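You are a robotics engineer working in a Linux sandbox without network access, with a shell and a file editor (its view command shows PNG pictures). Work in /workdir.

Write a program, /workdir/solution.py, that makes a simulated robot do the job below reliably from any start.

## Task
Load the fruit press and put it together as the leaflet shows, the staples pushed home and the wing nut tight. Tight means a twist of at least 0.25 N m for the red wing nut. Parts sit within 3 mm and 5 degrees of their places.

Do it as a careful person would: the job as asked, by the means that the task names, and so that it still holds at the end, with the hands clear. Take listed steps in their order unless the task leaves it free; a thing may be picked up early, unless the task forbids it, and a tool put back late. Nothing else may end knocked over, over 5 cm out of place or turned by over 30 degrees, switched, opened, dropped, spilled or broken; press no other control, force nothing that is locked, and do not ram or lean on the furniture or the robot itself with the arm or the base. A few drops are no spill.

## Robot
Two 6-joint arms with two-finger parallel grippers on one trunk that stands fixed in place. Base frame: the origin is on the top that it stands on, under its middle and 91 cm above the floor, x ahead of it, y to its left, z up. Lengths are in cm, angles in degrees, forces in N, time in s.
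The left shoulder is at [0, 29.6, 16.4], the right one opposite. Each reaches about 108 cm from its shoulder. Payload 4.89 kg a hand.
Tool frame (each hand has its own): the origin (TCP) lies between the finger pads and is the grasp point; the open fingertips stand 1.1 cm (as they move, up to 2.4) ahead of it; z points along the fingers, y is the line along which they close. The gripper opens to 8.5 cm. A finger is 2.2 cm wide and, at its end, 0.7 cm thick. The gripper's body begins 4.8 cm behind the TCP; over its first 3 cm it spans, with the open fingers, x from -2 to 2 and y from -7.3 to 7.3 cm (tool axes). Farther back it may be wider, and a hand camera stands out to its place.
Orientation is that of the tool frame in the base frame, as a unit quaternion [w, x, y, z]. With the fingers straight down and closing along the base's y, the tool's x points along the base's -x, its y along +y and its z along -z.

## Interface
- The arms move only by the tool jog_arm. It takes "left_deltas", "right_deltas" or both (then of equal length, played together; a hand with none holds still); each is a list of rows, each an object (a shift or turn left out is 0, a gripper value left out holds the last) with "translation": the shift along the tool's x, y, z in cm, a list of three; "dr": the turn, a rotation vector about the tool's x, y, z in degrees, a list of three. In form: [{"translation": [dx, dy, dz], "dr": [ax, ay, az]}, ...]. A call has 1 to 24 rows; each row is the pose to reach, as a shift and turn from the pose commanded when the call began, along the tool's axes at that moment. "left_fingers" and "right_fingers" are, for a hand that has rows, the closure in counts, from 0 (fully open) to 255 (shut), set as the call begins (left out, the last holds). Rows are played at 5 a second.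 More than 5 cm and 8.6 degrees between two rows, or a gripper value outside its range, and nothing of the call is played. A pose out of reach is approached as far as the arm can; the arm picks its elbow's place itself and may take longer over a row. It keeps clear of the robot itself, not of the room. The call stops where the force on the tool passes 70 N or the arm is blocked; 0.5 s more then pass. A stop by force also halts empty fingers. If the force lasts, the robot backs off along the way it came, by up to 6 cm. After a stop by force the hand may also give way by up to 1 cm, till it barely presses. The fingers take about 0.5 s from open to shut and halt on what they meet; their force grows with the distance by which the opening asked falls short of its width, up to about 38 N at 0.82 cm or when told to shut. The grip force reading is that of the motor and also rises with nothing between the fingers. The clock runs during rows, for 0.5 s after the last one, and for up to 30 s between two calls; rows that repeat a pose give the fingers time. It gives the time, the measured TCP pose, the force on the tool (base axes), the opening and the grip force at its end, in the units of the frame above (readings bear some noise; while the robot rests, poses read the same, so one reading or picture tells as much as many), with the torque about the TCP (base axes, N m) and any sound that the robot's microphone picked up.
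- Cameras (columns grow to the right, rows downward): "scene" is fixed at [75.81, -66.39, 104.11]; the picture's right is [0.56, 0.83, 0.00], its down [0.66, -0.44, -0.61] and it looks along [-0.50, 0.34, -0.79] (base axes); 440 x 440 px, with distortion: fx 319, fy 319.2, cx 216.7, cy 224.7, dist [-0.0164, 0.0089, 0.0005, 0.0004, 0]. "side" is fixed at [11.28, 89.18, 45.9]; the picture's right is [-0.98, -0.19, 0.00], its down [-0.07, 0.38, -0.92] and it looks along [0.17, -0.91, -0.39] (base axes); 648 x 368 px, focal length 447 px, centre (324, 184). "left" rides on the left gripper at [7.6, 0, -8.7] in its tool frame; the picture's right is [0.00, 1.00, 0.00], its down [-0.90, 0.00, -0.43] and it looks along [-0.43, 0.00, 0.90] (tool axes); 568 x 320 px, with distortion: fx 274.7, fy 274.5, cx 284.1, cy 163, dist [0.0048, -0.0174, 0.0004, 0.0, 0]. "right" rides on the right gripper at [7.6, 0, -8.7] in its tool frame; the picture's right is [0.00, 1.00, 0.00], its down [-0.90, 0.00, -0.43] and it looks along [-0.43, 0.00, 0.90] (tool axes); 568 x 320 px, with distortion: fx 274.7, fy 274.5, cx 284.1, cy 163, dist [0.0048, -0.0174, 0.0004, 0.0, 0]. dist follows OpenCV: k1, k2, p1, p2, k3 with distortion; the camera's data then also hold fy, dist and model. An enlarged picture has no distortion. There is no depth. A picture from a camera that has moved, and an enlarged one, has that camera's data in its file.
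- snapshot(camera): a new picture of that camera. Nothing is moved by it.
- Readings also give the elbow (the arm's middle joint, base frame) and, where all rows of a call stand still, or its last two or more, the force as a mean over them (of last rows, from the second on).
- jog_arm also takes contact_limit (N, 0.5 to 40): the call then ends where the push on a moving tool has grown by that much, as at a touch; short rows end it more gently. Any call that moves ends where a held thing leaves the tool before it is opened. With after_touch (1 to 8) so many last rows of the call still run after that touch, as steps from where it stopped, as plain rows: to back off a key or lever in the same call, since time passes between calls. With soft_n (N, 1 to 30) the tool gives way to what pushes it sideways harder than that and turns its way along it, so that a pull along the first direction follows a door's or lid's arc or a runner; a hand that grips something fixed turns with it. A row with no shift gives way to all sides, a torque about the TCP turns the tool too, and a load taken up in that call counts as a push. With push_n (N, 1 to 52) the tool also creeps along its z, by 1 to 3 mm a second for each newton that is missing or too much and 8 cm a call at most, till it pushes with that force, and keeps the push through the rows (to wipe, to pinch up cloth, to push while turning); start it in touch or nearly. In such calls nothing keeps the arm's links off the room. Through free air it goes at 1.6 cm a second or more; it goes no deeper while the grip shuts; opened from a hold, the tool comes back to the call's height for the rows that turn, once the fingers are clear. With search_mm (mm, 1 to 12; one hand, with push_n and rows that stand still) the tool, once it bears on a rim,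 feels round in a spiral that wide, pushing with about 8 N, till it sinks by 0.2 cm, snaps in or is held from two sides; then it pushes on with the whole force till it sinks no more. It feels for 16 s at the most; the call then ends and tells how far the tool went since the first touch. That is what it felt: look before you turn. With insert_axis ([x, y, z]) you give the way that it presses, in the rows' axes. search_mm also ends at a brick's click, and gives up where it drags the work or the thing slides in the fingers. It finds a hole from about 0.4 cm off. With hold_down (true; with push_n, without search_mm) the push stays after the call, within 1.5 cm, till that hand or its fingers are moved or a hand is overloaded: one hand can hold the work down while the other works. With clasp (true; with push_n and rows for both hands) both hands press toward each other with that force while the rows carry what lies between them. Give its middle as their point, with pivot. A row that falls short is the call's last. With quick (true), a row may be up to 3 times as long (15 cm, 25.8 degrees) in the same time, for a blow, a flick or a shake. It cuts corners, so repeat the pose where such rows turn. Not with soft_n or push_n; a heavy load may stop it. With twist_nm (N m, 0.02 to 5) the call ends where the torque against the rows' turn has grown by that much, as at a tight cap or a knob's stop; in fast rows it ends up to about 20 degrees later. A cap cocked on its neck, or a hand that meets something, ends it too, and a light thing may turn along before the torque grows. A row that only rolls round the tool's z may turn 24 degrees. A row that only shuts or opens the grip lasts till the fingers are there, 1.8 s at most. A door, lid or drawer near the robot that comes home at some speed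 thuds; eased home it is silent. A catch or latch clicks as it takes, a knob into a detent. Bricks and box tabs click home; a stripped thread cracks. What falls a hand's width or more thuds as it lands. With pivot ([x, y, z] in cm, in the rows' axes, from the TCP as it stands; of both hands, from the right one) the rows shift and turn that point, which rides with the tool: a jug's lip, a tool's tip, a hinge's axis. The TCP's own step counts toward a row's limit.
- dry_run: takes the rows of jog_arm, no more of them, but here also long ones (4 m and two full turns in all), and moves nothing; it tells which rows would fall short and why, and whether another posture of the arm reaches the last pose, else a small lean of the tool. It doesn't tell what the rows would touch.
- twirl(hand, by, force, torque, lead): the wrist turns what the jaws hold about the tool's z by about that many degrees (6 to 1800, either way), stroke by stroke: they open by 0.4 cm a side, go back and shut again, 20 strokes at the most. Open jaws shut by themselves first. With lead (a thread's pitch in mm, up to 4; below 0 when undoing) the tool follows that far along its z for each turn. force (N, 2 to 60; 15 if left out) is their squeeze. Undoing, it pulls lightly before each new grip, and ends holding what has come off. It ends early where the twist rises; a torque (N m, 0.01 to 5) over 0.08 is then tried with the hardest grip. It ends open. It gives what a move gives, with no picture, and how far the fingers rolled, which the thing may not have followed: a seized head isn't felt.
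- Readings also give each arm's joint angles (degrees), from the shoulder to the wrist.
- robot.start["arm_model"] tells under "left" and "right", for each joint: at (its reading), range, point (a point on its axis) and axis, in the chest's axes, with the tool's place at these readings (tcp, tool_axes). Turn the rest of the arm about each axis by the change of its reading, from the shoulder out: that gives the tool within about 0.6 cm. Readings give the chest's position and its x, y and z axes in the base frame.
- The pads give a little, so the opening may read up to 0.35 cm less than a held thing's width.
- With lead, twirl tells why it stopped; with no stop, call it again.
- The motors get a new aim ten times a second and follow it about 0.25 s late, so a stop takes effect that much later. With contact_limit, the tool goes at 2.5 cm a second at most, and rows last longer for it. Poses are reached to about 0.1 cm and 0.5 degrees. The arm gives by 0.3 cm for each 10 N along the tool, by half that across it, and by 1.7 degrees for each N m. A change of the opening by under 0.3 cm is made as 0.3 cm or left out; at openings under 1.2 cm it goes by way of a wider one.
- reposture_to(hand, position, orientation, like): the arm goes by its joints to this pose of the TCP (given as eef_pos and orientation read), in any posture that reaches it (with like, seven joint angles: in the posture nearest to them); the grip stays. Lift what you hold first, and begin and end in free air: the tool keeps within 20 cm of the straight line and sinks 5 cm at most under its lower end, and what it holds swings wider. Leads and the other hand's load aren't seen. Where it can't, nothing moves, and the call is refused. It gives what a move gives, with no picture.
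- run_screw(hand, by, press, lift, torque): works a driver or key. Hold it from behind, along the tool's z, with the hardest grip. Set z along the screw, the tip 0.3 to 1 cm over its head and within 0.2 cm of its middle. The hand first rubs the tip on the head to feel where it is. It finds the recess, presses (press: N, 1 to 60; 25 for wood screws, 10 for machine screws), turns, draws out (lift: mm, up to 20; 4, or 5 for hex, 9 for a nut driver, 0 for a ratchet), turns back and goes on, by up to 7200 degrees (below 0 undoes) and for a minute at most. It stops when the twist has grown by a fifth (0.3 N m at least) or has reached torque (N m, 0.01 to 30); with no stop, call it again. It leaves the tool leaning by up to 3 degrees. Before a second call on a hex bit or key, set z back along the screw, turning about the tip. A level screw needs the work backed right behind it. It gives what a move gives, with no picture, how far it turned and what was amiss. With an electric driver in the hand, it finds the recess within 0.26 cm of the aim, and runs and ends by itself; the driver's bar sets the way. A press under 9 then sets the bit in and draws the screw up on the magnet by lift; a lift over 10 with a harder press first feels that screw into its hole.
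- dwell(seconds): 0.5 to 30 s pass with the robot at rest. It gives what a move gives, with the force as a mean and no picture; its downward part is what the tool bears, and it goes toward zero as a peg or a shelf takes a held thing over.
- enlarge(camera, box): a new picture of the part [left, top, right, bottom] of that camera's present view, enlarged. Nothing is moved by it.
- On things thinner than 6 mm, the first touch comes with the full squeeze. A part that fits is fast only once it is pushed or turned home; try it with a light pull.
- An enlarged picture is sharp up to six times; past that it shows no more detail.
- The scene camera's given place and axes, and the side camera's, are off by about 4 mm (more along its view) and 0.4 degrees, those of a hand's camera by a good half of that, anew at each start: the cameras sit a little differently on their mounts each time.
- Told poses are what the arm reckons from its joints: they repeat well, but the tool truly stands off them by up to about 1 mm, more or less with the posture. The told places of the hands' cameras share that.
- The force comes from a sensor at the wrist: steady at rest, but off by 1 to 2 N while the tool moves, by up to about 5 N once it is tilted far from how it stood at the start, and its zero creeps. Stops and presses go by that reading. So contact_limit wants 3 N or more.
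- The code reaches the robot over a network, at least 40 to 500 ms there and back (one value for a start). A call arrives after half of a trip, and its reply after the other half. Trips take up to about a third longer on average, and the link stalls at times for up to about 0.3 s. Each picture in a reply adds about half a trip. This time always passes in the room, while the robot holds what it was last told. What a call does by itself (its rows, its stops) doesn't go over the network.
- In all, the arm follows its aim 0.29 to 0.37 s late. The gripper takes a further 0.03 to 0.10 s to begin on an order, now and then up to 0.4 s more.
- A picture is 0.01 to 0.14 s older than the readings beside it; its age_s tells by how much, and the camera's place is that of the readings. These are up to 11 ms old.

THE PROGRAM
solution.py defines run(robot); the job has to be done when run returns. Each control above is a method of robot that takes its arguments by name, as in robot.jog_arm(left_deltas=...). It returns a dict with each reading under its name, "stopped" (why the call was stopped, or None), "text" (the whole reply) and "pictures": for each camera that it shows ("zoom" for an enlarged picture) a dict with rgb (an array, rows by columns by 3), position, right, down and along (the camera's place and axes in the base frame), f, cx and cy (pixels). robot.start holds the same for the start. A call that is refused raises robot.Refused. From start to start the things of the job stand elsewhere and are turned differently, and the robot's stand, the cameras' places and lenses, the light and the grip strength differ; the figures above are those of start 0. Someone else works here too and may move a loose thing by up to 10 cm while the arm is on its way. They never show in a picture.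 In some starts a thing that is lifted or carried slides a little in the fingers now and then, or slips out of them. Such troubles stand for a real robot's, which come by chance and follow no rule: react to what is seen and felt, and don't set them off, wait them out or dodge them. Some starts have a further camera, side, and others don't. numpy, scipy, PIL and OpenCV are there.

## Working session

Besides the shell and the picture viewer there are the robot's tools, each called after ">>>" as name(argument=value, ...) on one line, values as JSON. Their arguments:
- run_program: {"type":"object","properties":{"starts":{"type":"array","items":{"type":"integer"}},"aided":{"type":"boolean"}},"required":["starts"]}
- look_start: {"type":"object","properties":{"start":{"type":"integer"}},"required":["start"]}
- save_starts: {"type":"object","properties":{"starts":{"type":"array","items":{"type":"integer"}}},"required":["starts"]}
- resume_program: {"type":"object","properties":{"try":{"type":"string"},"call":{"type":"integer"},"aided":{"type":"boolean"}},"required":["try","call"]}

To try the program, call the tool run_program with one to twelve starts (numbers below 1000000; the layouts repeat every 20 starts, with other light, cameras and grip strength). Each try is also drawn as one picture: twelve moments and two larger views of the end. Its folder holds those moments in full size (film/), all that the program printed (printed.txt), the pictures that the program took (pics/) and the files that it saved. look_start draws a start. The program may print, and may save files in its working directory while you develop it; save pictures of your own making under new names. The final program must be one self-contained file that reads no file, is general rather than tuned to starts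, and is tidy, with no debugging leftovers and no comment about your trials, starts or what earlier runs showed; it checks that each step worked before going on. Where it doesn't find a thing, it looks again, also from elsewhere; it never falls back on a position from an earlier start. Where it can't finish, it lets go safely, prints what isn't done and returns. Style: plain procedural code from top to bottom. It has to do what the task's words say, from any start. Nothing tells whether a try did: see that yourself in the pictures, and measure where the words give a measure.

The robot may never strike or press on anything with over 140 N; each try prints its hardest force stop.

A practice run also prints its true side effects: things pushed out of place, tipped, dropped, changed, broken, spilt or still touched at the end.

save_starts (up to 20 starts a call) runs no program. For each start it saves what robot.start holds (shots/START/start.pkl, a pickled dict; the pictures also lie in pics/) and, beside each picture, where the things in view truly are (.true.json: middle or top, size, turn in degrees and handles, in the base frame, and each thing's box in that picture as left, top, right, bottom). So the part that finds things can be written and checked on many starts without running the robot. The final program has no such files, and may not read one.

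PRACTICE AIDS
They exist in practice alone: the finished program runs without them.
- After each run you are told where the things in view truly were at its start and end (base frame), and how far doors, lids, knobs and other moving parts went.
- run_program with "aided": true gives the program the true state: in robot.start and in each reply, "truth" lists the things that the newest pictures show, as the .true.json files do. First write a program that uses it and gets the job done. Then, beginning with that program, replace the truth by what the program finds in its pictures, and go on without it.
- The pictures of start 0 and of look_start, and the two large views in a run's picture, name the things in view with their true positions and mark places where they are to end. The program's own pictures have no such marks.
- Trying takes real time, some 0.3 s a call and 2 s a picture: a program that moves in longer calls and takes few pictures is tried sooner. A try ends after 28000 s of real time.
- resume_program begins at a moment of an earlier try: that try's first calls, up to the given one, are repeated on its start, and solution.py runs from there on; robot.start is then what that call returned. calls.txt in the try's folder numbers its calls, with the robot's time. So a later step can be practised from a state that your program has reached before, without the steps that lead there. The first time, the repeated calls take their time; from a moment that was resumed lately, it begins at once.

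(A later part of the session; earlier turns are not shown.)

```bash
cd /workdir && cat src/50_motion.py src/55_looking.py
```

```text
# ---------------------------------------------------------------- moving

READING = {}
THINGS = {}
HELD = {}
POLE = joined(prism(arc(4.6, count=10), 0, 7.5, 1.5), prism(rectangle(-8, 8.2, -2.8, 2.8), 7, 10.5, 1.0),
              placed(shift(0, 0, 9) @ turn(y=-14), prism(arc(2.6, count=8), 0, 70, 2.0)))
LOW_AIR = joined(prism(rectangle(14, 90, -62, 62), 0, 8.0, 50))


class Trouble(Exception):
    """A step didn't go as it should; it may be tried again."""


def noted(reply):
    READING.update({key: value for key, value in reply.items() if key != 'pictures'})
    return reply


def tool_pose(hand):
    w, x, y, z = READING[hand + '_orientation']
    return frame(Rotation.from_quat([x, y, z, w]).as_matrix(), READING[hand + '_eef_pos'])


def joints_now(hand):
    return np.delete(np.array(READING[hand + '_joint angles'], float), 2)


def gap_now(hand):
    return float(np.clip(READING[hand + '_finger_gap'], 0, OPEN))


def force_now(hand):
    return np.array(READING[hand + '_contact_force'], float)


def obstacles(*left_out):
    """Shapes and poses of all that stands about, but for the things that are named or held."""
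    held = [grip['name'] for grip in HELD.values()]
    return [(POLE, np.eye(4))] + [(SHAPES[thing['kind']], thing['pose']) for name, thing in THINGS.items()
                                  if name not in left_out and name not in held]


def solids_of(things):
    return [planes @ inv(pose) for shape, pose in things for planes in shape['solids']]


def hand_room(tool, gap, things, load=None):
    """How far the gripper and its load (shape and pose in the tool frame) keep from the table and the things."""
    room = 3.0
    for shape, pose in [(gripper_shape(gap), tool)] + ([(load[0], tool @ load[1])] if load else []):
        room = min(moved(pose, shape['edges'][:, :3])[:, 2].min(), distance_between(shape, pose, things, room))
    return room


def arm_room(hand, joints, gap, things, other_joints, load=None):
    """How far the arm keeps from the table and the things, and arm and load from the robot itself."""
    room = body_room(hand, joints, gap, other_joints)
    if room < 0:
        return room
    balls = np.vstack(arm_balls(hand, joints)[1:])
    if load:
        own = np.vstack([arm_balls(hand, joints)[0], *arm_balls(OTHER[hand], other_joints)])
        room = distance_to(load[0], link_poses(hand, joints)[4] @ load[1], own[:, :3], own[:, 3], room)
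    return min(room, (balls[:, 2] - balls[:, 3]).min(),
               *[distance_to(shape, pose, balls[:, :3], balls[:, 3], room) for shape, pose in things])


def room_at(hand, joints, gap, things, load=None):
    room = arm_room(hand, joints, gap, things, joints_now(OTHER[hand]), load)
    return room if room < 0 else min(room, hand_room(link_poses(hand, joints)[4], gap, things, load))


def load_of(hand):
    return (SHAPES[THINGS[HELD[hand]['name']]['kind']], HELD[hand]['pose']) if hand in HELD else None


def line(start, end, step=4.5, angle=8.0):
    """Poses along the straight way from one pose to another."""
    way, vector = end[:3, 3] - start[:3, 3], rotation_vector(inv(start) @ end)
    count = int(max(1, np.ceil(norm(way) / step), np.ceil(norm(vector) / angle)))
    return [shift(*way * part) @ start @ turn(*vector * part) for part in np.arange(1, count + 1) / count]


def play(robot, hand, poses, gap=None, **options):
    """Takes the tool through the poses; gives the reason for a stop, or None."""
    if gap is not None:
        options[hand + '_fingers'] = int(np.clip(round(255 * (1 - gap / OPEN)), 0, 255))
    base = tool_pose(hand)
    for first in range(0, len(poses), 20):
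        steps = [inv(base) @ pose for pose in poses[first:first + 20]]
        options[hand + '_deltas'] = [{'translation': s[:3, 3].tolist(), 'dr': rotation_vector(s).tolist()} for s in steps]
        stopped = noted(robot.jog_arm(**options))['stopped']
        if stopped:
            return stopped
        base = base @ steps[-1]
    return None


def glide(robot, hand, goal, step=3.0, **options):
    return play(robot, hand, line(tool_pose(hand), goal, step) + [goal], **options)


def set_fingers(robot, hand, gap):
    play(robot, hand, [tool_pose(hand)] * 3, gap)
    return gap_now(hand)


def joint_way(hand, stations):
    """Joint angles along straight joint moves through the stations, close enough to serve as rows."""
    fine = [a + (b - a) * part for a, b in zip(stations, stations[1:])
            for part in np.linspace(0, 1, int(np.abs(b - a).max() / 0.7) + 2)[1:]]
    way, last, before = [], link_poses(hand, stations[0])[4], stations[0]
    for joints in fine:
        if len(line(last, link_poses(hand, joints)[4], 4.6, 8.0)) > 1 or np.abs(joints - (way or stations[:1])[-1]).max() > 12:
            way.append(before)
            last = link_poses(hand, before)[4]
        before = joints
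    return way + [stations[-1]]


def route(hand, goal, gap):
    """Poses that take the hand to the goal clear of everything and above all that is loose, or None."""
    start, things, load = tool_pose(hand), obstacles() + [(LOW_AIR, np.eye(4))], load_of(hand)
    first, last = joints_now(hand), joints_for(hand, goal)
    if last is None:
        return None
    ends = [(pose[:3, 3], room_at(hand, joints, gap, things, load)) for pose, joints in ((start, first), (goal, last))]

    def raised(pose, height):
        return joints_for(hand, shift(z=max(0, height - pose[2, 3])) @ pose)

    def clear(joints):
        point = link_poses(hand, joints)[4][:3, 3]
        needed = min(2.0, *[room - 0.15 + 0.15 * norm(point - end) for end, room in ends])
        return room_at(hand, joints, gap, things, load) >= needed

    detours = [[]] + [[raised(start, height), raised(goal, height)] for height in (18, 24, 30, 36, 43)]
    for height in (32, 42):
        hub = np.array([(first[0] + last[0]) / 2, -5, 88 - height / 2, 83 - height / 2, 90, (first[5] + last[5]) / 2])
        detours.append([raised(start, height), hub, raised(goal, height)])
        detours.append([raised(start, height), np.r_[first[0], hub[1:]], np.r_[last[0], hub[1:]], raised(goal, height)])
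    for detour in detours:
        if all(joints is not None for joints in detour):
            way = joint_way(hand, [first, *detour, last])
            if all(clear(joints) for joints in way[1::2] + way[::2]):
                return [link_poses(hand, joints)[4] for joints in way]
    return None


def travel(robot, hand, goal, gap=None):
    """Moves the hand through free air."""
    poses = route(hand, goal, gap_now(hand) if gap is None else max(gap, gap_now(hand)))
    if poses is None:
        raise Trouble('no clear way for the %s arm' % hand)
    stopped = play(robot, hand, poses + [poses[-1]], gap)
    if not stopped and norm((goal - tool_pose(hand))[:3, 3]) > 0.15:
        stopped = glide(robot, hand, goal)
    if stopped or norm((goal - tool_pose(hand))[:3, 3]) > 0.6:
        raise Trouble('the %s arm fell short (%s)' % (hand, stopped))


def parked_joints(hand, heading):
    return np.array([-heading, -20, 100, 80, 90, -heading / 2])


def park(robot, hand, heading=60):
    if np.abs(joints_now(hand) - parked_joints(hand, heading))[:3].max() > 3:
        travel(robot, hand, link_poses(hand, parked_joints(hand, heading))[4])


# ---------------------------------------------------------------- looking

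# Where the left camera aims for the survey, and the heading from which it looks; mirrored for the right one.
STATIONS = [(22, 26, -90), (46, 26, -90), (40, 14, -30), (16, 14, -30), (46, 20, 90), (22, 20, 90), (34, 40, 110), (34, 32, 150)]
TWINS = {'half': shift(z=WALL_TOP) @ turn(y=180), 'block': shift(z=1.2) @ turn(y=90) @ shift(z=-1.2)}
FIXED = np.full(6, 0.001)
FAIR = 0.25


class Lost(Trouble):
    """A thing isn't where it was last seen."""


def begin(robot):
    noted(robot.start)
    READING['lens'] = {}
    for hand in SIDE:
        shot = robot.start['pictures'][hand]
        READING['lens'][hand] = {'f': shot['f'], 'centre': np.array([shot['cx'], shot['cy']]), 'size': np.array(shot['rgb'].shape[1::-1])}
        SHOULDER[hand] = np.array(robot.start['arm_model'][hand]['point'][0]) + READING['chest position']


def shape_of(name):
    return SHAPES[THINGS[name]['kind']]


def middle_of(name):
    return moved(THINGS[name]['pose'], shape_of(name)['middle'])


def points_of(name):
    return moved(THINGS[name]['pose'], shape_of(name)['edges'][:, :3])


def solids_but(name):
    return solids_of([(POLE, np.eye(4))] + [(shape_of(other), thing['pose']) for other, thing in THINGS.items() if other != name])


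def aimed(point, distance, yaw, lean):
    """The tool pose whose camera sees the point from a distance, looking towards yaw and leaning from the vertical."""
    tool = turn(z=yaw) @ turn(y=33 - lean) @ DOWN
    sight = (turn(z=yaw) @ turn(y=-lean))[:3, :3] @ (0, 0, -distance)
    return shift(*point - sight - (tool @ CAMERA)[:3, 3]) @ tool


def robot_solids(hand, joints):
    """The solids of the robot that may come before this hand's camera."""
    other, cube = OTHER[hand], solid(arc(1.05, count=8), -0.9, 0.9)
    balls = np.vstack([*arm_balls(hand, joints)[:2], *arm_balls(other, joints_now(other))])
    arms = [np.c_[cube[:, :3], cube[:, 3] * ball[3] - cube[:, :3] @ ball[:3]] for ball in balls]
    return arms + solids_of([(gripper_shape(gap_now(other)), tool_pose(other))])


def blockers_now(hand):
    return robot_solids(hand, joints_now(hand)) + solids_of([(gripper_shape(gap_now(hand)), tool_pose(hand))])[:-1]


def wide_picture(robot, hand):
    """The whole view of a hand's camera, with a mask of where the robot is out of the way."""
    view = view_of(robot.snapshot(camera=hand)['pictures'][hand], hand, blockers_now(hand))
    camera, size = camera_of(view), view['rgb'].shape[1::-1]
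    pixels = np.dstack(np.meshgrid(*[np.arange(4, count, 8) for count in size]))
    rays = np.dstack([(pixels - view['centre']) / view['f'], np.ones(pixels.shape[:2])]).reshape(-1, 3) @ camera[:3, :3].T
    ends = camera[:3, 3] + rays * (camera[2, 3] / np.maximum(-rays[:, 2:], 0.2))
    free = ~hidden(ends, camera[:3, 3], view['blockers'] + POLE['solids']).reshape(pixels.shape[:2])
    view['free'] = cv2.erode(cv2.resize(free.astype(np.float32), size), np.ones((7, 7)))
    return view


def picture(robot, hand, points, margin=1.5):
    """A view from the hand's camera, enlarged to the points with a margin (cm) around them."""
    lens = READING['lens'][hand]
    local = moved(inv(tool_pose(hand) @ CAMERA @ MOUNT[hand]), points)
    depth = np.maximum(local[:, 2:], 3)
    pixels, spare = local[:, :2] / depth * lens['f'] + lens['centre'], margin * lens['f'] / np.median(depth)
    low, high = np.clip(pixels.min(0) - spare, 0, lens['size']), np.clip(pixels.max(0) + spare, 0, lens['size'])
    size = lens['size'] * np.clip(((high - low) / lens['size']).max(), 1 / 6, 1)
    corner = np.clip((low + high - size) / 2, 0, lens['size'] - size)
    if size[0] > 0.92 * lens['size'][0]:
        return wide_picture(robot, hand)
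    box = np.r_[corner, corner + size].round().astype(int).tolist()
    return view_of(robot.enlarge(camera=hand, box=box)['pictures']['zoom'], hand, blockers_now(hand))


def take_viewpoint(robot, hand, points, distance, eyes=(), lean=35, hiding=(), keep_from=()):
    """Takes the hand's camera to where it sees the points, from another side than the given eyes; tells whether it could.

    hiding are solids that shouldn't come between; keep_from are joint angles that the other arm is yet to take.
    """
    middle, things, options = (points.min(0) + points.max(0)) / 2, obstacles() + [(LOW_AIR, np.eye(4))], []
    for yaw in range(-180, 180, 20):
        for steeper, farther in ((0, 0), (12, 0), (24, 0), (0, 8), (16, 8)):
            tool = aimed(middle, distance + farther, yaw, lean - steeper)
            joints, eye = joints_for(hand, tool), (tool @ CAMERA)[:3, 3]
            if joints is not None and (joints > JOINT_RANGE[0] + 5).all() and (joints < JOINT_RANGE[1] - 5).all():
                apart = min([1.0] + [norm(unit(eye - middle) - unit(other - middle)) for other in eyes])
                options.append((apart - steeper / 120 - farther / 60 - np.abs(joints - joints_now(hand)).max() / 900, tool, joints))
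    best = None
    for merit, tool, joints in sorted(options, key=lambda option: -option[0]):
        if best and merit < best[0]:
            break
        if room_at(hand, joints, OPEN, things) > 2 and all(body_room(hand, joints, OPEN, other) > 2 for other in keep_from):
            eye, some = (tool @ CAMERA)[:3, 3], points[::len(points) // 20 + 1]
            merit -= 1.5 * hidden(some, eye, list(hiding) + robot_solids(hand, joints)).mean()
            if (not best or merit > best[0]) and route(hand, tool, OPEN):
                best = merit, tool
    if best:
        travel(robot, hand, best[1], OPEN)
    return best is not None


def views_around(robot, hand, name, count, distance):
    views = []
    while len(views) < count and take_viewpoint(robot, hand, points_of(name), distance, [camera_of(view)[:3, 3] for view in views],
                                                hiding=solids_but(name)):
        views.append(picture(robot, hand, points_of(name)))
    return views


def set_pan(pose):
    """Notes where the pan stands, and with it all that is on it."""
    for thing in THINGS.values():
        if 'seat' in thing:
            thing['pose'] = pose @ inv(THINGS['pan']['pose']) @ thing['pose']
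    THINGS['pan']['pose'] = pose


def best_fit(name, views, starts, slack=LOOSE, spans=SPANS, axes=np.eye(3)):
    """The fit from the first starting pose, unless one from another is clearly better."""
    blockers = solids_but(name)
    fits = [fitted(shape_of(name), pose, views, blockers, slack, spans, axes) for pose in starts]
    return max(fits, key=lambda fit: fit[1] * (1.04 if fit is fits[0] else 1))


def agreement(name, view):
    return best_fit(name, [view], [THINGS[name]['pose']], FIXED, (0.25,))[1]


def colour_match(volume, kind, pose):
    cells = ((upper_edges(SHAPES[kind], pose, 40)[1] - (*CORNER, 0)) / (CELL, CELL, LAYER)).round().astype(int) + (RIM, RIM, 0)
    i, j, layer = np.clip(cells, 0, np.array(volume.shape)[[2, 3, 0]] - 1).T
    return volume[layer, BINS + 1 + list(COLOURS).index(KINDS[kind][1]), i, j].mean() / 255


def stands_free(kind, pose):
    """Whether a thing could lie so: on the table or a board, and in no other thing."""
    others = [(shape_of(name), thing['pose']) for name, thing in THINGS.items() if thing['kind'] not in ('holder', 'unseen')]
    lowest = moved(pose, SHAPES[kind]['edges'][:, :3])[:, 2].min()
    apart = all(norm(moved(pose, SHAPES[kind]['middle']) - middle_of(name)) > 0.5 * SHAPES[kind]['reach'] + 1
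                for name, thing in THINGS.items() if thing['kind'] == kind)
    return apart and -0.6 < lowest < 2.7 and distance_between(SHAPES[kind], pose, others + [(POLE, np.eye(4))]) > -0.5


def blank_out(volume, name):
    """Takes the cues that a thing accounts for out of the volume."""
    points, mask = points_of(name), np.zeros(volume.shape[2:], np.uint8)
    cells = ((points[:, :2] - CORNER) / CELL + RIM).round().astype(np.int32)[:, ::-1]
    kind = THINGS[name]['kind']
    if kind in ('board', 'half'):
        mask[tuple(np.clip(cells[:, ::-1], 0, np.array(mask.shape) - 1).T)] = 1
        mask = cv2.dilate(mask, np.ones((3, 3)))
    else:
        cv2.fillConvexPoly(mask, cv2.convexHull(cells), 1)
    volume[:int(points[:, 2].max() / LAYER) + 2, :BINS + 1, mask > 0] //= 2 if kind == 'board' else 8


def locate(volume, views, kind, rests):
    """Adds to the known things those of this kind that the views show."""
    names = [name for name in ([kind] if KINDS[kind][0] == 1 else [kind + ' 1', kind + ' 2']) if name not in THINGS]
    shape, blockers, fits = SHAPES[kind], solids_but(None), []
    slack = LOOSE if kind in TASK else LEVEL
    for _, group in likely_poses(volume, kind, 12 if kind in ('half', 'block', 'staple', 'leaflet') else 5, rests) if names else []:
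        near = [view for view in views if in_picture(view, projected(view, moved(group[0], shape['middle']))[0], -4 * shape['reach'])]
        pose = max((fitted(shape, pose, near, blockers, slack, (0.8, 0.5, 0.35)) for pose in group), key=lambda fit: fit[1])[0]
        pose, score = fitted(shape, pose, near, blockers, slack, (0.5, 0.35, 0.3))
        fits.append((score * (0.3 + 0.7 * colour_match(volume, kind, pose)), pose))
    for score, pose in sorted(fits, key=lambda fit: -fit[0]):
        if names and score > 0.12 and stands_free(kind, pose):
            THINGS[names[0]] = {'kind': kind, 'pose': pose, 'score': score}
            blank_out(volume, names.pop(0))


def pan_in(views):
    """The pan's pose from wide views: first its rim, then the way that its spout points."""
    shape = SHAPES['pan']
    rough = [fitted(shape, group[0], views, slack=LEVEL) for _, group in likely_poses(cue_volume(views), 'pan', 3, [turn()])]
    pose = max(rough, key=lambda fit: fit[1])[0]
    edges = shape['edges']
    spout = {**shape, 'edges': edges[edges[:, 1] < -11]}
    pose = max((pose @ turn(z=yaw) for yaw in range(0, 360, 2)), key=lambda pose: fitted(spout, pose, views, (), FIXED, (0.35,))[1])
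    pose, score = fitted(shape, pose, views, solids_but('pan'), LEVEL)
    if score < 0.1:
        raise Lost('the pan is not to be seen')
    return pose


def sweep(robot, offset):
    """Wide views of the whole table from both hands."""
    views = []
    THINGS['unseen'] = {'kind': 'unseen', 'pose': np.eye(4)}
    for hand in SIDE:
        park(robot, OTHER[hand])
        for x, y, yaw in STATIONS:
            goal = aimed(np.array([x, -SIDE[hand] * y, 0]), 44, -SIDE[hand] * (yaw - offset), 30)
            poses = route(hand, goal, OPEN)
            if poses:
                play(robot, hand, poses + poses[-1:] * 2, OPEN)
                views.append(wide_picture(robot, hand))
    del THINGS['unseen']
    return views


def calibrate(robot, views):
    """Fits the mounts of both cameras, and the pan's pose, to views of the pan from all round."""
    close = []
    for hand in ('right', 'left'):
        park(robot, OTHER[hand])
        close += views_around(robot, hand, 'pan', 5, 32)
    for _ in range(2):
        set_pan(fitted(SHAPES['pan'], THINGS['pan']['pose'], views + close, solids_but('pan'), LEVEL, calibrate=True)[0])


def take_stock(views, all_rests=False):
    """Finds in wide views all that isn't on the press."""
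    for name in [name for name, thing in THINGS.items() if name != 'pan' and 'seat' not in thing]:
        del THINGS[name]
    volume = cue_volume(views)
    blank_out(volume, 'pan')
    for kind in list(KINDS)[1:]:
        locate(volume, views, kind, KINDS[kind][4][:4 if all_rests else 2 if kind == 'half' else 1])
    for name, thing in list(THINGS.items()):
        if thing['kind'] == 'staple' and 'seat' not in thing and tilt_of(thing['pose']) < 20:
            THINGS['holder of ' + name] = {'kind': 'holder', 'pose': thing['pose']}


def survey(robot, round_number):
    """Looks over the whole table; each round from a little elsewhere."""
    views = sweep(robot, (0, 15, -12)[round_number % 3])
    pose = pan_in(views)
    THINGS.setdefault('pan', {'kind': 'pan', 'pose': pose})
    set_pan(pose)
    if 'calibrated' not in READING:
        set_pan(fitted(SHAPES['pan'], pose, views, slack=LEVEL, calibrate=True)[0])
        take_stock(views)
        calibrate(robot, views)
        READING['calibrated'] = True
    take_stock(views, round_number > 0)


def examine(robot, name):
    """Measures a thing's pose from close by; gives the views."""
    thing, views = THINGS[name], []
    for hand in sorted(SIDE, key=lambda hand: abs(norm(middle_of(name)[:2] - SHOULDER[hand][:2]) - 36)):
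        if len(views) < 2:
            park(robot, OTHER[hand])
            views += views_around(robot, hand, name, 2 - len(views), 28)
    starts = [thing['pose']] + [thing['pose'] @ TWINS[kind] for kind in TWINS if kind == thing['kind']]
    starts += [turned_about(pose, middle_of(name), (*xy, 0)) for pose in starts for xy in arc(9, count=4)]
    thing['pose'], thing['score'] = best_fit(name, views, starts)
    if thing['score'] < FAIR:
        raise Lost('the %s is not where it was seen' % name)
    return views
```

```bash
cd /workdir && cat src/60_planning.py src/70_handling.py
```

```text
# ---------------------------------------------------------------- planning grasps

BACK = np.array([0, 0, -1.0])
PARKINGS = (60, 110, 160, 20)
HOVER = SPINDLE_TOP + 2.5

# In the leaflet's order: each kind's seats in the press frame, and the height above its seat from which it is set down.
TASK = {
    'bag': ([turn(z=yaw) @ shift(z=FLOOR) for yaw in (0, 180)], 1.0),
    'half': ([turn(z=yaw) @ shift(z=FLOOR) for yaw in (0, 180)], 1.2),
    'staple': ([shift(x, 0, FLOOR + LUG_TOP - PIN_LENGTH) for x in (LUG_X, -LUG_X)], 2.9),
    'moon': ([turn(z=yaw) @ shift(z=9.2) for yaw in (0, 180)], 4.0),
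    'block': ([shift(x, 0, 12.0) for x in (2.33, -2.33)], 1.2),
    'plate': ([shift(z=14.4)], 5.3),
    'washer': ([shift(z=16.8)], 2.9),
    'nut': ([shift(z=17.2)], 2.5),
}


def pinches(point, closing, pointing, width, tilts, cost=0.0):
    """Grasps whose fingertips reach as far as the point, tilted about the line along which they close."""
    grasps, closing, pointing = [], np.array(closing, float), np.array(pointing, float)
    for tilt in sorted({sign * tilt for tilt in tilts for sign in (1, -1)}):
        along = moved(turn(*tilt * closing), pointing)
        tip = point - 1.1 * abs(np.sin(np.radians(tilt))) * pointing
        for across in (closing, -closing):
            grasps.append({'pose': frame(np.c_[np.cross(across, along), across, along], tip - fingertip(width) * along),
                           'width': width, 'cost': cost + abs(tilt) / 150})
    return grasps


def grasps_of(kind):
    x_axis, y_axis, grasps = (1, 0, 0), (0, 1, 0), []
    if kind == 'bag':
        for x in (0, 1.9, -1.9, 2.2, -2.2):
            far = np.sqrt(5.72 ** 2 - max(abs(x) - 1.1, 0) ** 2)
            grasps += pinches((x, (far + 1.02) / 2, 1.6), y_axis, BACK, far - 1.02, (0, 15, 20, 25, 30, 45), abs(x) / 10)
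        for depth, pointing in ((4.0, (0, 1, 0)), (2.8, (0, -1, 0))):
            grasps += pinches((0, depth, 2.6), (0, 0, 1), pointing, 5.2, (0,), 0.2)
    if kind == 'half':
        for angle in np.linspace(14, 166, 8):
            outward = moved(turn(z=angle), x_axis)
            grasps += pinches(6.62 * outward + (0, 0, 5.9), outward, BACK, 0.8, (0, 20, 25, 30, 35, 45, 55, 65), abs(angle - 90) / 120)
    if kind == 'staple':
        grasps += pinches((0, 0, 3.55), x_axis, BACK, 1.0, (0,)) + pinches((0, 0, 2.9), y_axis, BACK, 3.6, (0, 45), 0.5)
    if kind == 'moon':
        for x in np.arange(-2, 2.1, 0.5):
            grasps += pinches((x, 3.17, 1.42), y_axis, BACK, 1.35, (0, 20, 25, 30, 35, 40), abs(x) / 20)
        grasps += pinches((0, 3.45, 0.25), y_axis, BACK, 5.1, (0, 30), 0.3)
    if kind == 'block':
        for roll, width, height in ((0, 2.2, 2.4), (90, 2.4, 2.2), (180, 2.2, 2.4), (270, 2.4, 2.2)):
            closing, pointing = moved(turn(y=roll), [x_axis, BACK])
            for y in (0, 2.3, -2.3, 2.8, -2.8):
                grasps += pinches((0, y, 1.2) + (height / 2 - 0.35) * pointing, closing, pointing, width, (0, 10, 20, 45), abs(y) / 20)
    if kind in ('plate', 'washer'):
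        for closing in arc(1, 0, 160, 9):
            grasps += pinches((0, 0, 1.0 if kind == 'plate' else -0.3), (*closing, 0), BACK, 3.4 if kind == 'plate' else 3.6, (0,))
    if kind == 'plate':
        grasps += [grasp for closing in arc(1, 0, 150, 6) for grasp in pinches((0, 0, 1.0), (*closing, 0), BACK, 3.4, (20, 35), 0.2)]
    if kind == 'nut':
        grasps += [grasp for closing in arc(1, 67.5, 112.5, 2) for grasp in pinches((0, 0, 0.8), (*closing, 0), BACK, 3.33, (0,))]
    return grasps


def likes_of(kind):
    """The changes of pose that leave a kind looking and fitting the same."""
    middle = SHAPES[kind]['middle']
    yaws = {'staple': 180, 'block': 180, 'plate': 30, 'washer': 30, 'nut': 30}.get(kind, 360)
    flips = (0, 180) if kind in ('bag', 'block', 'washer') else (0,)
    return [turn(z=yaw) @ turned_about(np.eye(4), middle, (0, flip, 0)) for yaw in range(0, 360, yaws) for flip in flips]


def way_in(tool):
    """The poses from which the tool comes in to a grasp: high up, and a little way back along the fingers."""
    back = tool @ shift(z=-6)
    return shift(z=max(0, 13.5 - back[2, 3])) @ back, back


def lifted(pose, kind, height):
    """The pose of a thing when it is raised until its lowest point is at least at that height."""
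    return shift(z=max(2.0, height - moved(pose, SHAPES[kind]['edges'][:, :3])[:, 2].min())) @ pose


def release_gap(grasp):
    return grasp['width'] + 0.6


def takeable(name, pose):
    """The grasps by which the gripper could take a thing at this pose, with their merit and opening."""
    things, found = obstacles(name), []
    for number, grasp in enumerate(GRASPS[THINGS[name]['kind']]):
        tool = pose @ grasp['pose']
        if tool[2, 2] < -0.35 and hand_room(tool, grasp['width'], things) > 0.1:
            for spare in (1.8, 1.0):
                room = min(hand_room(tool, grasp['width'] + spare, things + [(shape_of(name), pose)]),
                           hand_room(tool @ shift(z=-2), grasp['width'] + spare, things) - 0.1)
                if room > 0.15:
                    merit = min(room, 0.5) + spare / 4 - grasp['cost'] - 0.3 * READING['tried'].count((THINGS[name]['kind'], number))
                    found.append({**grasp, 'number': number, 'opening': min(grasp['width'] + spare, OPEN), 'merit': merit})
                    break
    return found


def reach_room(hand, tools, gap, things, parkings):
    """The parking of the other arm that leaves this one room at all these tool poses, and that room."""
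    ways = [joints_for(hand, tool) for tool in tools]
    if any(joints is None or (joints < JOINT_RANGE[0]).any() or (joints > JOINT_RANGE[1]).any() for joints in ways):
        return None, -9.0
    best = None, -9.0
    for parking in parkings:
        room = min(arm_room(hand, joints, gap, things, parked_joints(OTHER[hand], parking)) for joints in ways)
        if room > best[1] + 0.3:
            best = parking, room
        if room > 1.5:
            break
    return best


def plan_move(name, pose, grasps, goals, height=HOVER):
    """The best way to bring a thing from its pose to one of the goals by one of the grasps, or None."""
    kind, things, options, best = THINGS[name]['kind'], obstacles(name), [], None
    for grasp in grasps:
        for goal in goals:
            tool = goal @ grasp['pose']
            room = hand_room(tool, release_gap(grasp), things) if tool[2, 2] < -0.35 else -1
            if room > 0.05:
                options.append((grasp['merit'] + 2 * min(room, 0.5), grasp, goal))
    taking = {}
    for merit, grasp, goal in sorted(options, key=lambda option: -option[0]):
        if best and merit < best['merit'] + 0.02:
            break
        start, end = pose @ grasp['pose'], goal @ grasp['pose']
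        for hand in SIDE:
            if (hand, grasp['number']) not in taking:
                tools = [start, *way_in(start), lifted(pose, kind, 11) @ grasp['pose']]
                taking[hand, grasp['number']] = reach_room(hand, tools, grasp['opening'], things, PARKINGS)
            parking, room = taking[hand, grasp['number']]
            if room > 0.4:
                tools = [end, way_in(end)[0], lifted(goal, kind, height) @ grasp['pose']]
                room = min(room, reach_room(hand, tools, release_gap(grasp), things, (parking,))[1])
            total = merit - 0.2 * max(2 - room, 0) - 0.1 * (SIDE[hand] * start[1, 3] > 10) - 0.1 * (SIDE[hand] * end[1, 2] < -0.2)
            if room > 0.4 and (not best or total > best['merit']):
                best = {'hand': hand, 'grasp': grasp, 'goal': goal, 'parking': parking, 'merit': total}
    return best


def free_spots(name):
    """Places on the table and the boards where there is room for a thing, the roomiest first."""
    boards = [thing['pose'] for thing in THINGS.values() if thing['kind'] == 'board']
    others = np.vstack([points_of(other) for other, thing in THINGS.items() if other != name and thing['kind'] != 'board'])
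    radius, spots = {'half': 7.5, 'bag': 6.0, 'moon': 6.0}.get(THINGS[name]['kind'], 4.5), []
    for x in np.arange(18, 54, 2.0):
        for y in np.arange(-44, 45, 2.0):
            inset = max([-depth_outside(SHAPES['board']['solids'][0][:-2], moved(inv(board), (x, y, 0))) for board in boards] + [-99])
            room = min(norm(others[:, :2] - (x, y), axis=1).min(), norm(THINGS['pan']['pose'][:2, 3] - (x, y)) - PAN_RADIUS,
                       *[norm(SHOULDER[hand][:2] - (x, y)) - 18 for hand in SIDE])
            if abs(inset) > radius and room > radius + 1:
                spots.append((min(room, radius + 6) - 0.02 * norm(middle_of(name)[:2] - (x, y)), (x, y, BOARD_TOP * (inset > 0))))
    chosen = []
    for _, spot in sorted(spots, reverse=True):
        if all(norm(np.subtract(spot, other)) > 7 for other in chosen):
            chosen.append(spot)
    return chosen[:5]


def standing(name, rests):
    """For each free spot, the poses in which a thing could be left there."""
    shape = shape_of(name)
    for spot in free_spots(name):
        for rest in rests:
            pose = rest @ shift(*-shape['middle'])
            pose = shift(z=-moved(pose, shape['edges'][:, :3])[:, 2].min()) @ pose
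            poses = [shift(*spot) @ turn(z=yaw) @ pose for yaw in range(0, 360, 30)]
            yield [pose for pose in poses if distance_between(shape, shift(z=0.6) @ pose, obstacles(name)) > 0.5]


def plan_detour(name, grasps, goals):
    """A move that leaves a thing where it can be taken anew in a way that reaches one of the goals, or None."""
    kind = THINGS[name]['kind']
    rests = [turn(x=90), turn(x=-90)] if kind == 'block' and abs(THINGS[name]['pose'][2, 0]) > 0.7 else []
    for poses in standing(name, rests or [like for like in likes_of(kind)[:2] if kind in ('bag', 'block')] or [turn()]):
        for _ in range(3):
            move = plan_move(name, THINGS[name]['pose'], grasps, poses, 11)
            if move is None:
                break
            if plan_move(name, move['goal'], takeable(name, move['goal']), goals):
                return move
            poses = [pose for pose in poses if pose is not move['goal']]
    return None


GRASPS = {kind: grasps_of(kind) for kind in TASK}


# ---------------------------------------------------------------- taking and setting down

IN_HAND = np.array([0.3, 0.05, 0.3, 0.7, 2, 0.7])
NUDGED = np.array([1, 1, 0.001, 0.01, 0.01, 0.5])
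ANCHOR = np.array([0.03, 0.03, 0.03, 0.001, 0.001, 0.001])


def holds(hand):
    return hand in HELD and gap_now(hand) > max(0.2, HELD[hand]['grasp']['width'] - 0.8)


def follow(hand):
    """Notes where the held thing is now; gives its name."""
    name = HELD[hand]['name']
    if not holds(hand):
        raise Lost('the %s has slipped out' % name)
    THINGS[name]['pose'] = tool_pose(hand) @ HELD[hand]['pose']
    return name


def tool_for(hand, pose):
    return pose @ inv(HELD[hand]['pose'])


def measure_held(hand, views):
    """Finds how the thing sits in the fingers."""
    name, tool = follow(hand), tool_pose(hand)
    pose, pads = THINGS[name]['pose'], moved(tool, (0, 0, 1))
    starts = [pose] + [turned_about(pose, pads, angle * tool[:3, 1]) for angle in (-8, 8, -18, 18)]
    pose, score = best_fit(name, views, starts, IN_HAND, SPANS, tool[:3, :3])
    if score < 0.6 * FAIR:
        raise Trouble('the %s is not to be seen in the fingers' % name)
    THINGS[name]['pose'], HELD[hand]['pose'] = pose, inv(tool) @ pose


def ease(robot, hand, goal, what, limit=8):
    """Moves straight and slowly to a pose that should be reached without a touch."""
    if glide(robot, hand, goal, 1.0, contact_limit=limit):
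        raise Trouble('the %s hand was stopped %s' % (hand, what))


def touch_down(robot, hand, goal, past=0.0, limit=5):
    """Lowers the tool to the goal, or that much past it, unless it bears on something; gives how far above the goal it ends."""
    near = shift(z=0.7) @ goal
    if tool_pose(hand)[2, 3] < near[2, 3] + 0.3 or not glide(robot, hand, near, 0.4, contact_limit=limit):
        glide(robot, hand, shift(z=-past) @ goal, 0.11, contact_limit=limit)
    return tool_pose(hand)[2, 3] - goal[2, 3]


def take(robot, name, move, views):
    """Grips a thing and lifts it."""
    hand, grasp, thing = move['hand'], move['grasp'], THINGS[name]
    park(robot, OTHER[hand], move['parking'])
    travel(robot, hand, way_in(thing['pose'] @ grasp['pose'])[0], grasp['opening'])
    view = picture(robot, hand, points_of(name))
    if agreement(name, view) < 0.35 * thing['score']:
        raise Lost('the %s has been moved' % name)
    thing['pose'] = best_fit(name, views + [view], [thing['pose']], spans=SPANS[3:])[0]
    tool = thing['pose'] @ grasp['pose']
    READING['tried'].append((thing['kind'], grasp['number']))
    ease(robot, hand, way_in(tool)[1], 'above the ' + name)
    ease(robot, hand, tool, 'on its way to the ' + name)
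    thing.pop('seat', None)
    set_fingers(robot, hand, 0)
    HELD[hand] = {'name': name, 'grasp': grasp, 'pose': inv(tool_pose(hand)) @ thing['pose'], 'origin': thing['pose']}
    if not holds(hand) or gap_now(hand) > grasp['width'] + 0.6:
        del HELD[hand]
        raise Trouble('the fingers did not close on the %s as they should' % name)
    ease(robot, hand, shift(z=3) @ tool, 'lifting the ' + name, 25)
    glide(robot, hand, tool_for(hand, lifted(thing['pose'], thing['kind'], 11)))
    measure_held(hand, [picture(robot, hand, points_of(follow(hand)), 2.5)])
    READING['tried'].pop()


def let_go(robot, hand):
    """Opens the fingers a little and draws them back."""
    gap = release_gap(HELD[hand]['grasp'])
    follow(hand)
    del HELD[hand]
    set_fingers(robot, hand, gap)
    withdraw(robot, hand)


def withdraw(robot, hand):
    high, back = way_in(tool_pose(hand))
    play(robot, hand, line(tool_pose(hand), back, 1.0) + line(back, high, 2.0) + [high])


def set_down(robot, hand, goal):
    """Leaves the held thing on the table or a board."""
    name = follow(hand)
    travel(robot, hand, tool_for(hand, lifted(goal, THINGS[name]['kind'], 11)))
    measure_held(hand, [picture(robot, hand, points_of(follow(hand)), 2.5)])
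    touch_down(robot, hand, tool_for(hand, goal), 0.3)
    let_go(robot, hand)


# ---------------------------------------------------------------- seating parts on the press

def on_press(name):
    return inv(THINGS['pan']['pose']) @ THINGS[name]['pose']


def seated(kind):
    return [name for name, thing in THINGS.items() if thing['kind'] == kind and thing.get('seat') is not None]


def misfit(name, seat):
    """How far a part is from a seat: the distance, and the angle."""
    kind, pose, middle = THINGS[name]['kind'], on_press(name), shape_of(name)['middle']
    angles = [norm(rotation_vector(inv(seat @ like) @ pose)) for like in likes_of(kind)]
    if kind in ('plate', 'washer', 'nut'):
        angles = [tilt_of(pose @ like) for like in likes_of(kind)]
    return norm(moved(pose, middle) - moved(seat, middle)), min(angles)


def aim_for(kind, place):
    """Where exactly to bring a part: staples and half-moon boards go by how the basket stands."""
    halves = [on_press(name) for name in seated('half')]
    if kind == 'staple':
        lugs = np.vstack([moved(half, [(-LUG_X, LUG_Y, LUG_TOP), (LUG_X, LUG_Y, LUG_TOP)]) for half in halves])
        first, second = lugs[lugs[:, 0] * place[0, 3] > 0]
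        yaw = wrapped(np.degrees(np.arctan2(*(second - first)[1::-1])) - 90, 180)
        return shift(*(first + second)[:2] / 2, place[2, 3]) @ turn(z=yaw) @ frame(place[:3, :3])
    if kind == 'moon':
        half = max(halves, key=lambda half: half[1, 1] * place[1, 1])
        return shift(0.7 * half[0, 3], 0.5 * half[1, 3]) @ place @ shift(y=0.04)
    return place


def watch(robot, hand, name, places):
    """Brings the other hand's camera to where it sees a part at these places in the press frame; gives the hands that watch."""
    poses = [THINGS['pan']['pose'] @ place for place in places]
    tools = [tool_for(hand, pose) for pose in poses]
    ways = [joints_for(hand, tool) for tool in tools + [way_in(tools[-1])[0]]]
    if any(joints is None for joints in ways):
        raise Trouble('the %s arm cannot bring the %s to its seat as it holds it' % (hand, name))
    hiding = solids_but(name) + solids_of([(gripper_shape(gap_now(hand)), tools[1])])
    points = np.vstack([moved(pose, shape_of(name)['edges'][:, :3]) for pose in poses[:2]])
    came = take_viewpoint(robot, OTHER[hand], points, 34, [(tools[1] @ CAMERA)[:3, 3]], 58, hiding, ways)
    return [hand, OTHER[hand]] if came else [hand]


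def sight_pan(robot, hands):
    """Measures the pan anew; gives for each camera the small shift that makes it see the pan just there."""
    views = [picture(robot, hand, points_of('pan'), 0.7) for hand in hands]
    pose, score = best_fit('pan', views, [THINGS['pan']['pose']], NUDGED)
    if score < 0.6 * FAIR:
        raise Lost('the pan is not where it was seen')
    set_pan(pose)
    return {view['hand']: pose @ inv(best_fit('pan', [view], [pose], ANCHOR, SPANS[-3:])[0]) for view in views}


def anchored_views(robot, anchors, name):
    views = [picture(robot, hand, points_of(name)) for hand in anchors]
    return [{**view, 'told': anchors[view['hand']] @ view['told']} for view in views]


def bring_to_seat(robot, hand, place):
    """Carries the held part over its seat and lowers it until it bears; gives the watching cameras and the height that is left."""
    name = follow(hand)
    kind = THINGS[name]['kind']
    aim = aim_for(kind, place)
    above = shift(z=TASK[kind][1]) @ aim
    aside = shift(*0.5 * unit(moved(aim, shape_of(name)['middle']) * (1, 1, 0))) @ above if kind in ('bag', 'half', 'moon', 'block') else above
    high = lifted(aside, kind, HOVER)

    def tool_at(pose):
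        return tool_for(hand, THINGS['pan']['pose'] @ pose)

    travel(robot, hand, tool_at(high))
    hands = watch(robot, hand, follow(hand), [high, aside, aim])
    anchors = sight_pan(robot, hands)
    measure_held(hand, anchored_views(robot, anchors, name))
    if hand_room(tool_at(aim), gap_now(hand) + 0.4, obstacles()) < -0.05:
        raise Trouble('the %s has turned too far in the fingers' % name)
    glide(robot, hand, tool_at(high))
    ease(robot, hand, tool_at(aside), 'lowering the ' + name)
    for _ in range(3):
        measure_held(hand, anchored_views(robot, anchors, follow(hand)))
        ease(robot, hand, tool_at(above), 'over the seat of the ' + name)
        left = touch_down(robot, hand, tool_at(aim))
        follow(hand)
        if left < {'staple': 2.4, 'nut': 2.1}.get(kind, 0.25):
            return anchors, left
        glide(robot, hand, tool_at(above), 1.0)
    raise Trouble('the %s does not go down to its seat' % name)


def check_seat(robot, anchors, name, seat):
    """Measures a part that was let go on the press, and notes it as seated if it sits well."""
    anchors = sight_pan(robot, list(anchors))
    THINGS[name]['seat'] = None
    pose, score = best_fit(name, anchored_views(robot, anchors, name), [THINGS[name]['pose']])
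    if score < 0.6 * FAIR:
        raise Trouble('the %s is not to be seen on its seat' % name)
    THINGS[name]['pose'] = pose
    distance, angle = misfit(name, TASK[THINGS[name]['kind']][0][seat])
    if distance > 0.24 or angle > 3.5:
        raise Trouble('the %s sits %.1f mm and %.0f degrees off' % (name, 10 * distance, angle))
    THINGS[name]['seat'] = seat
```

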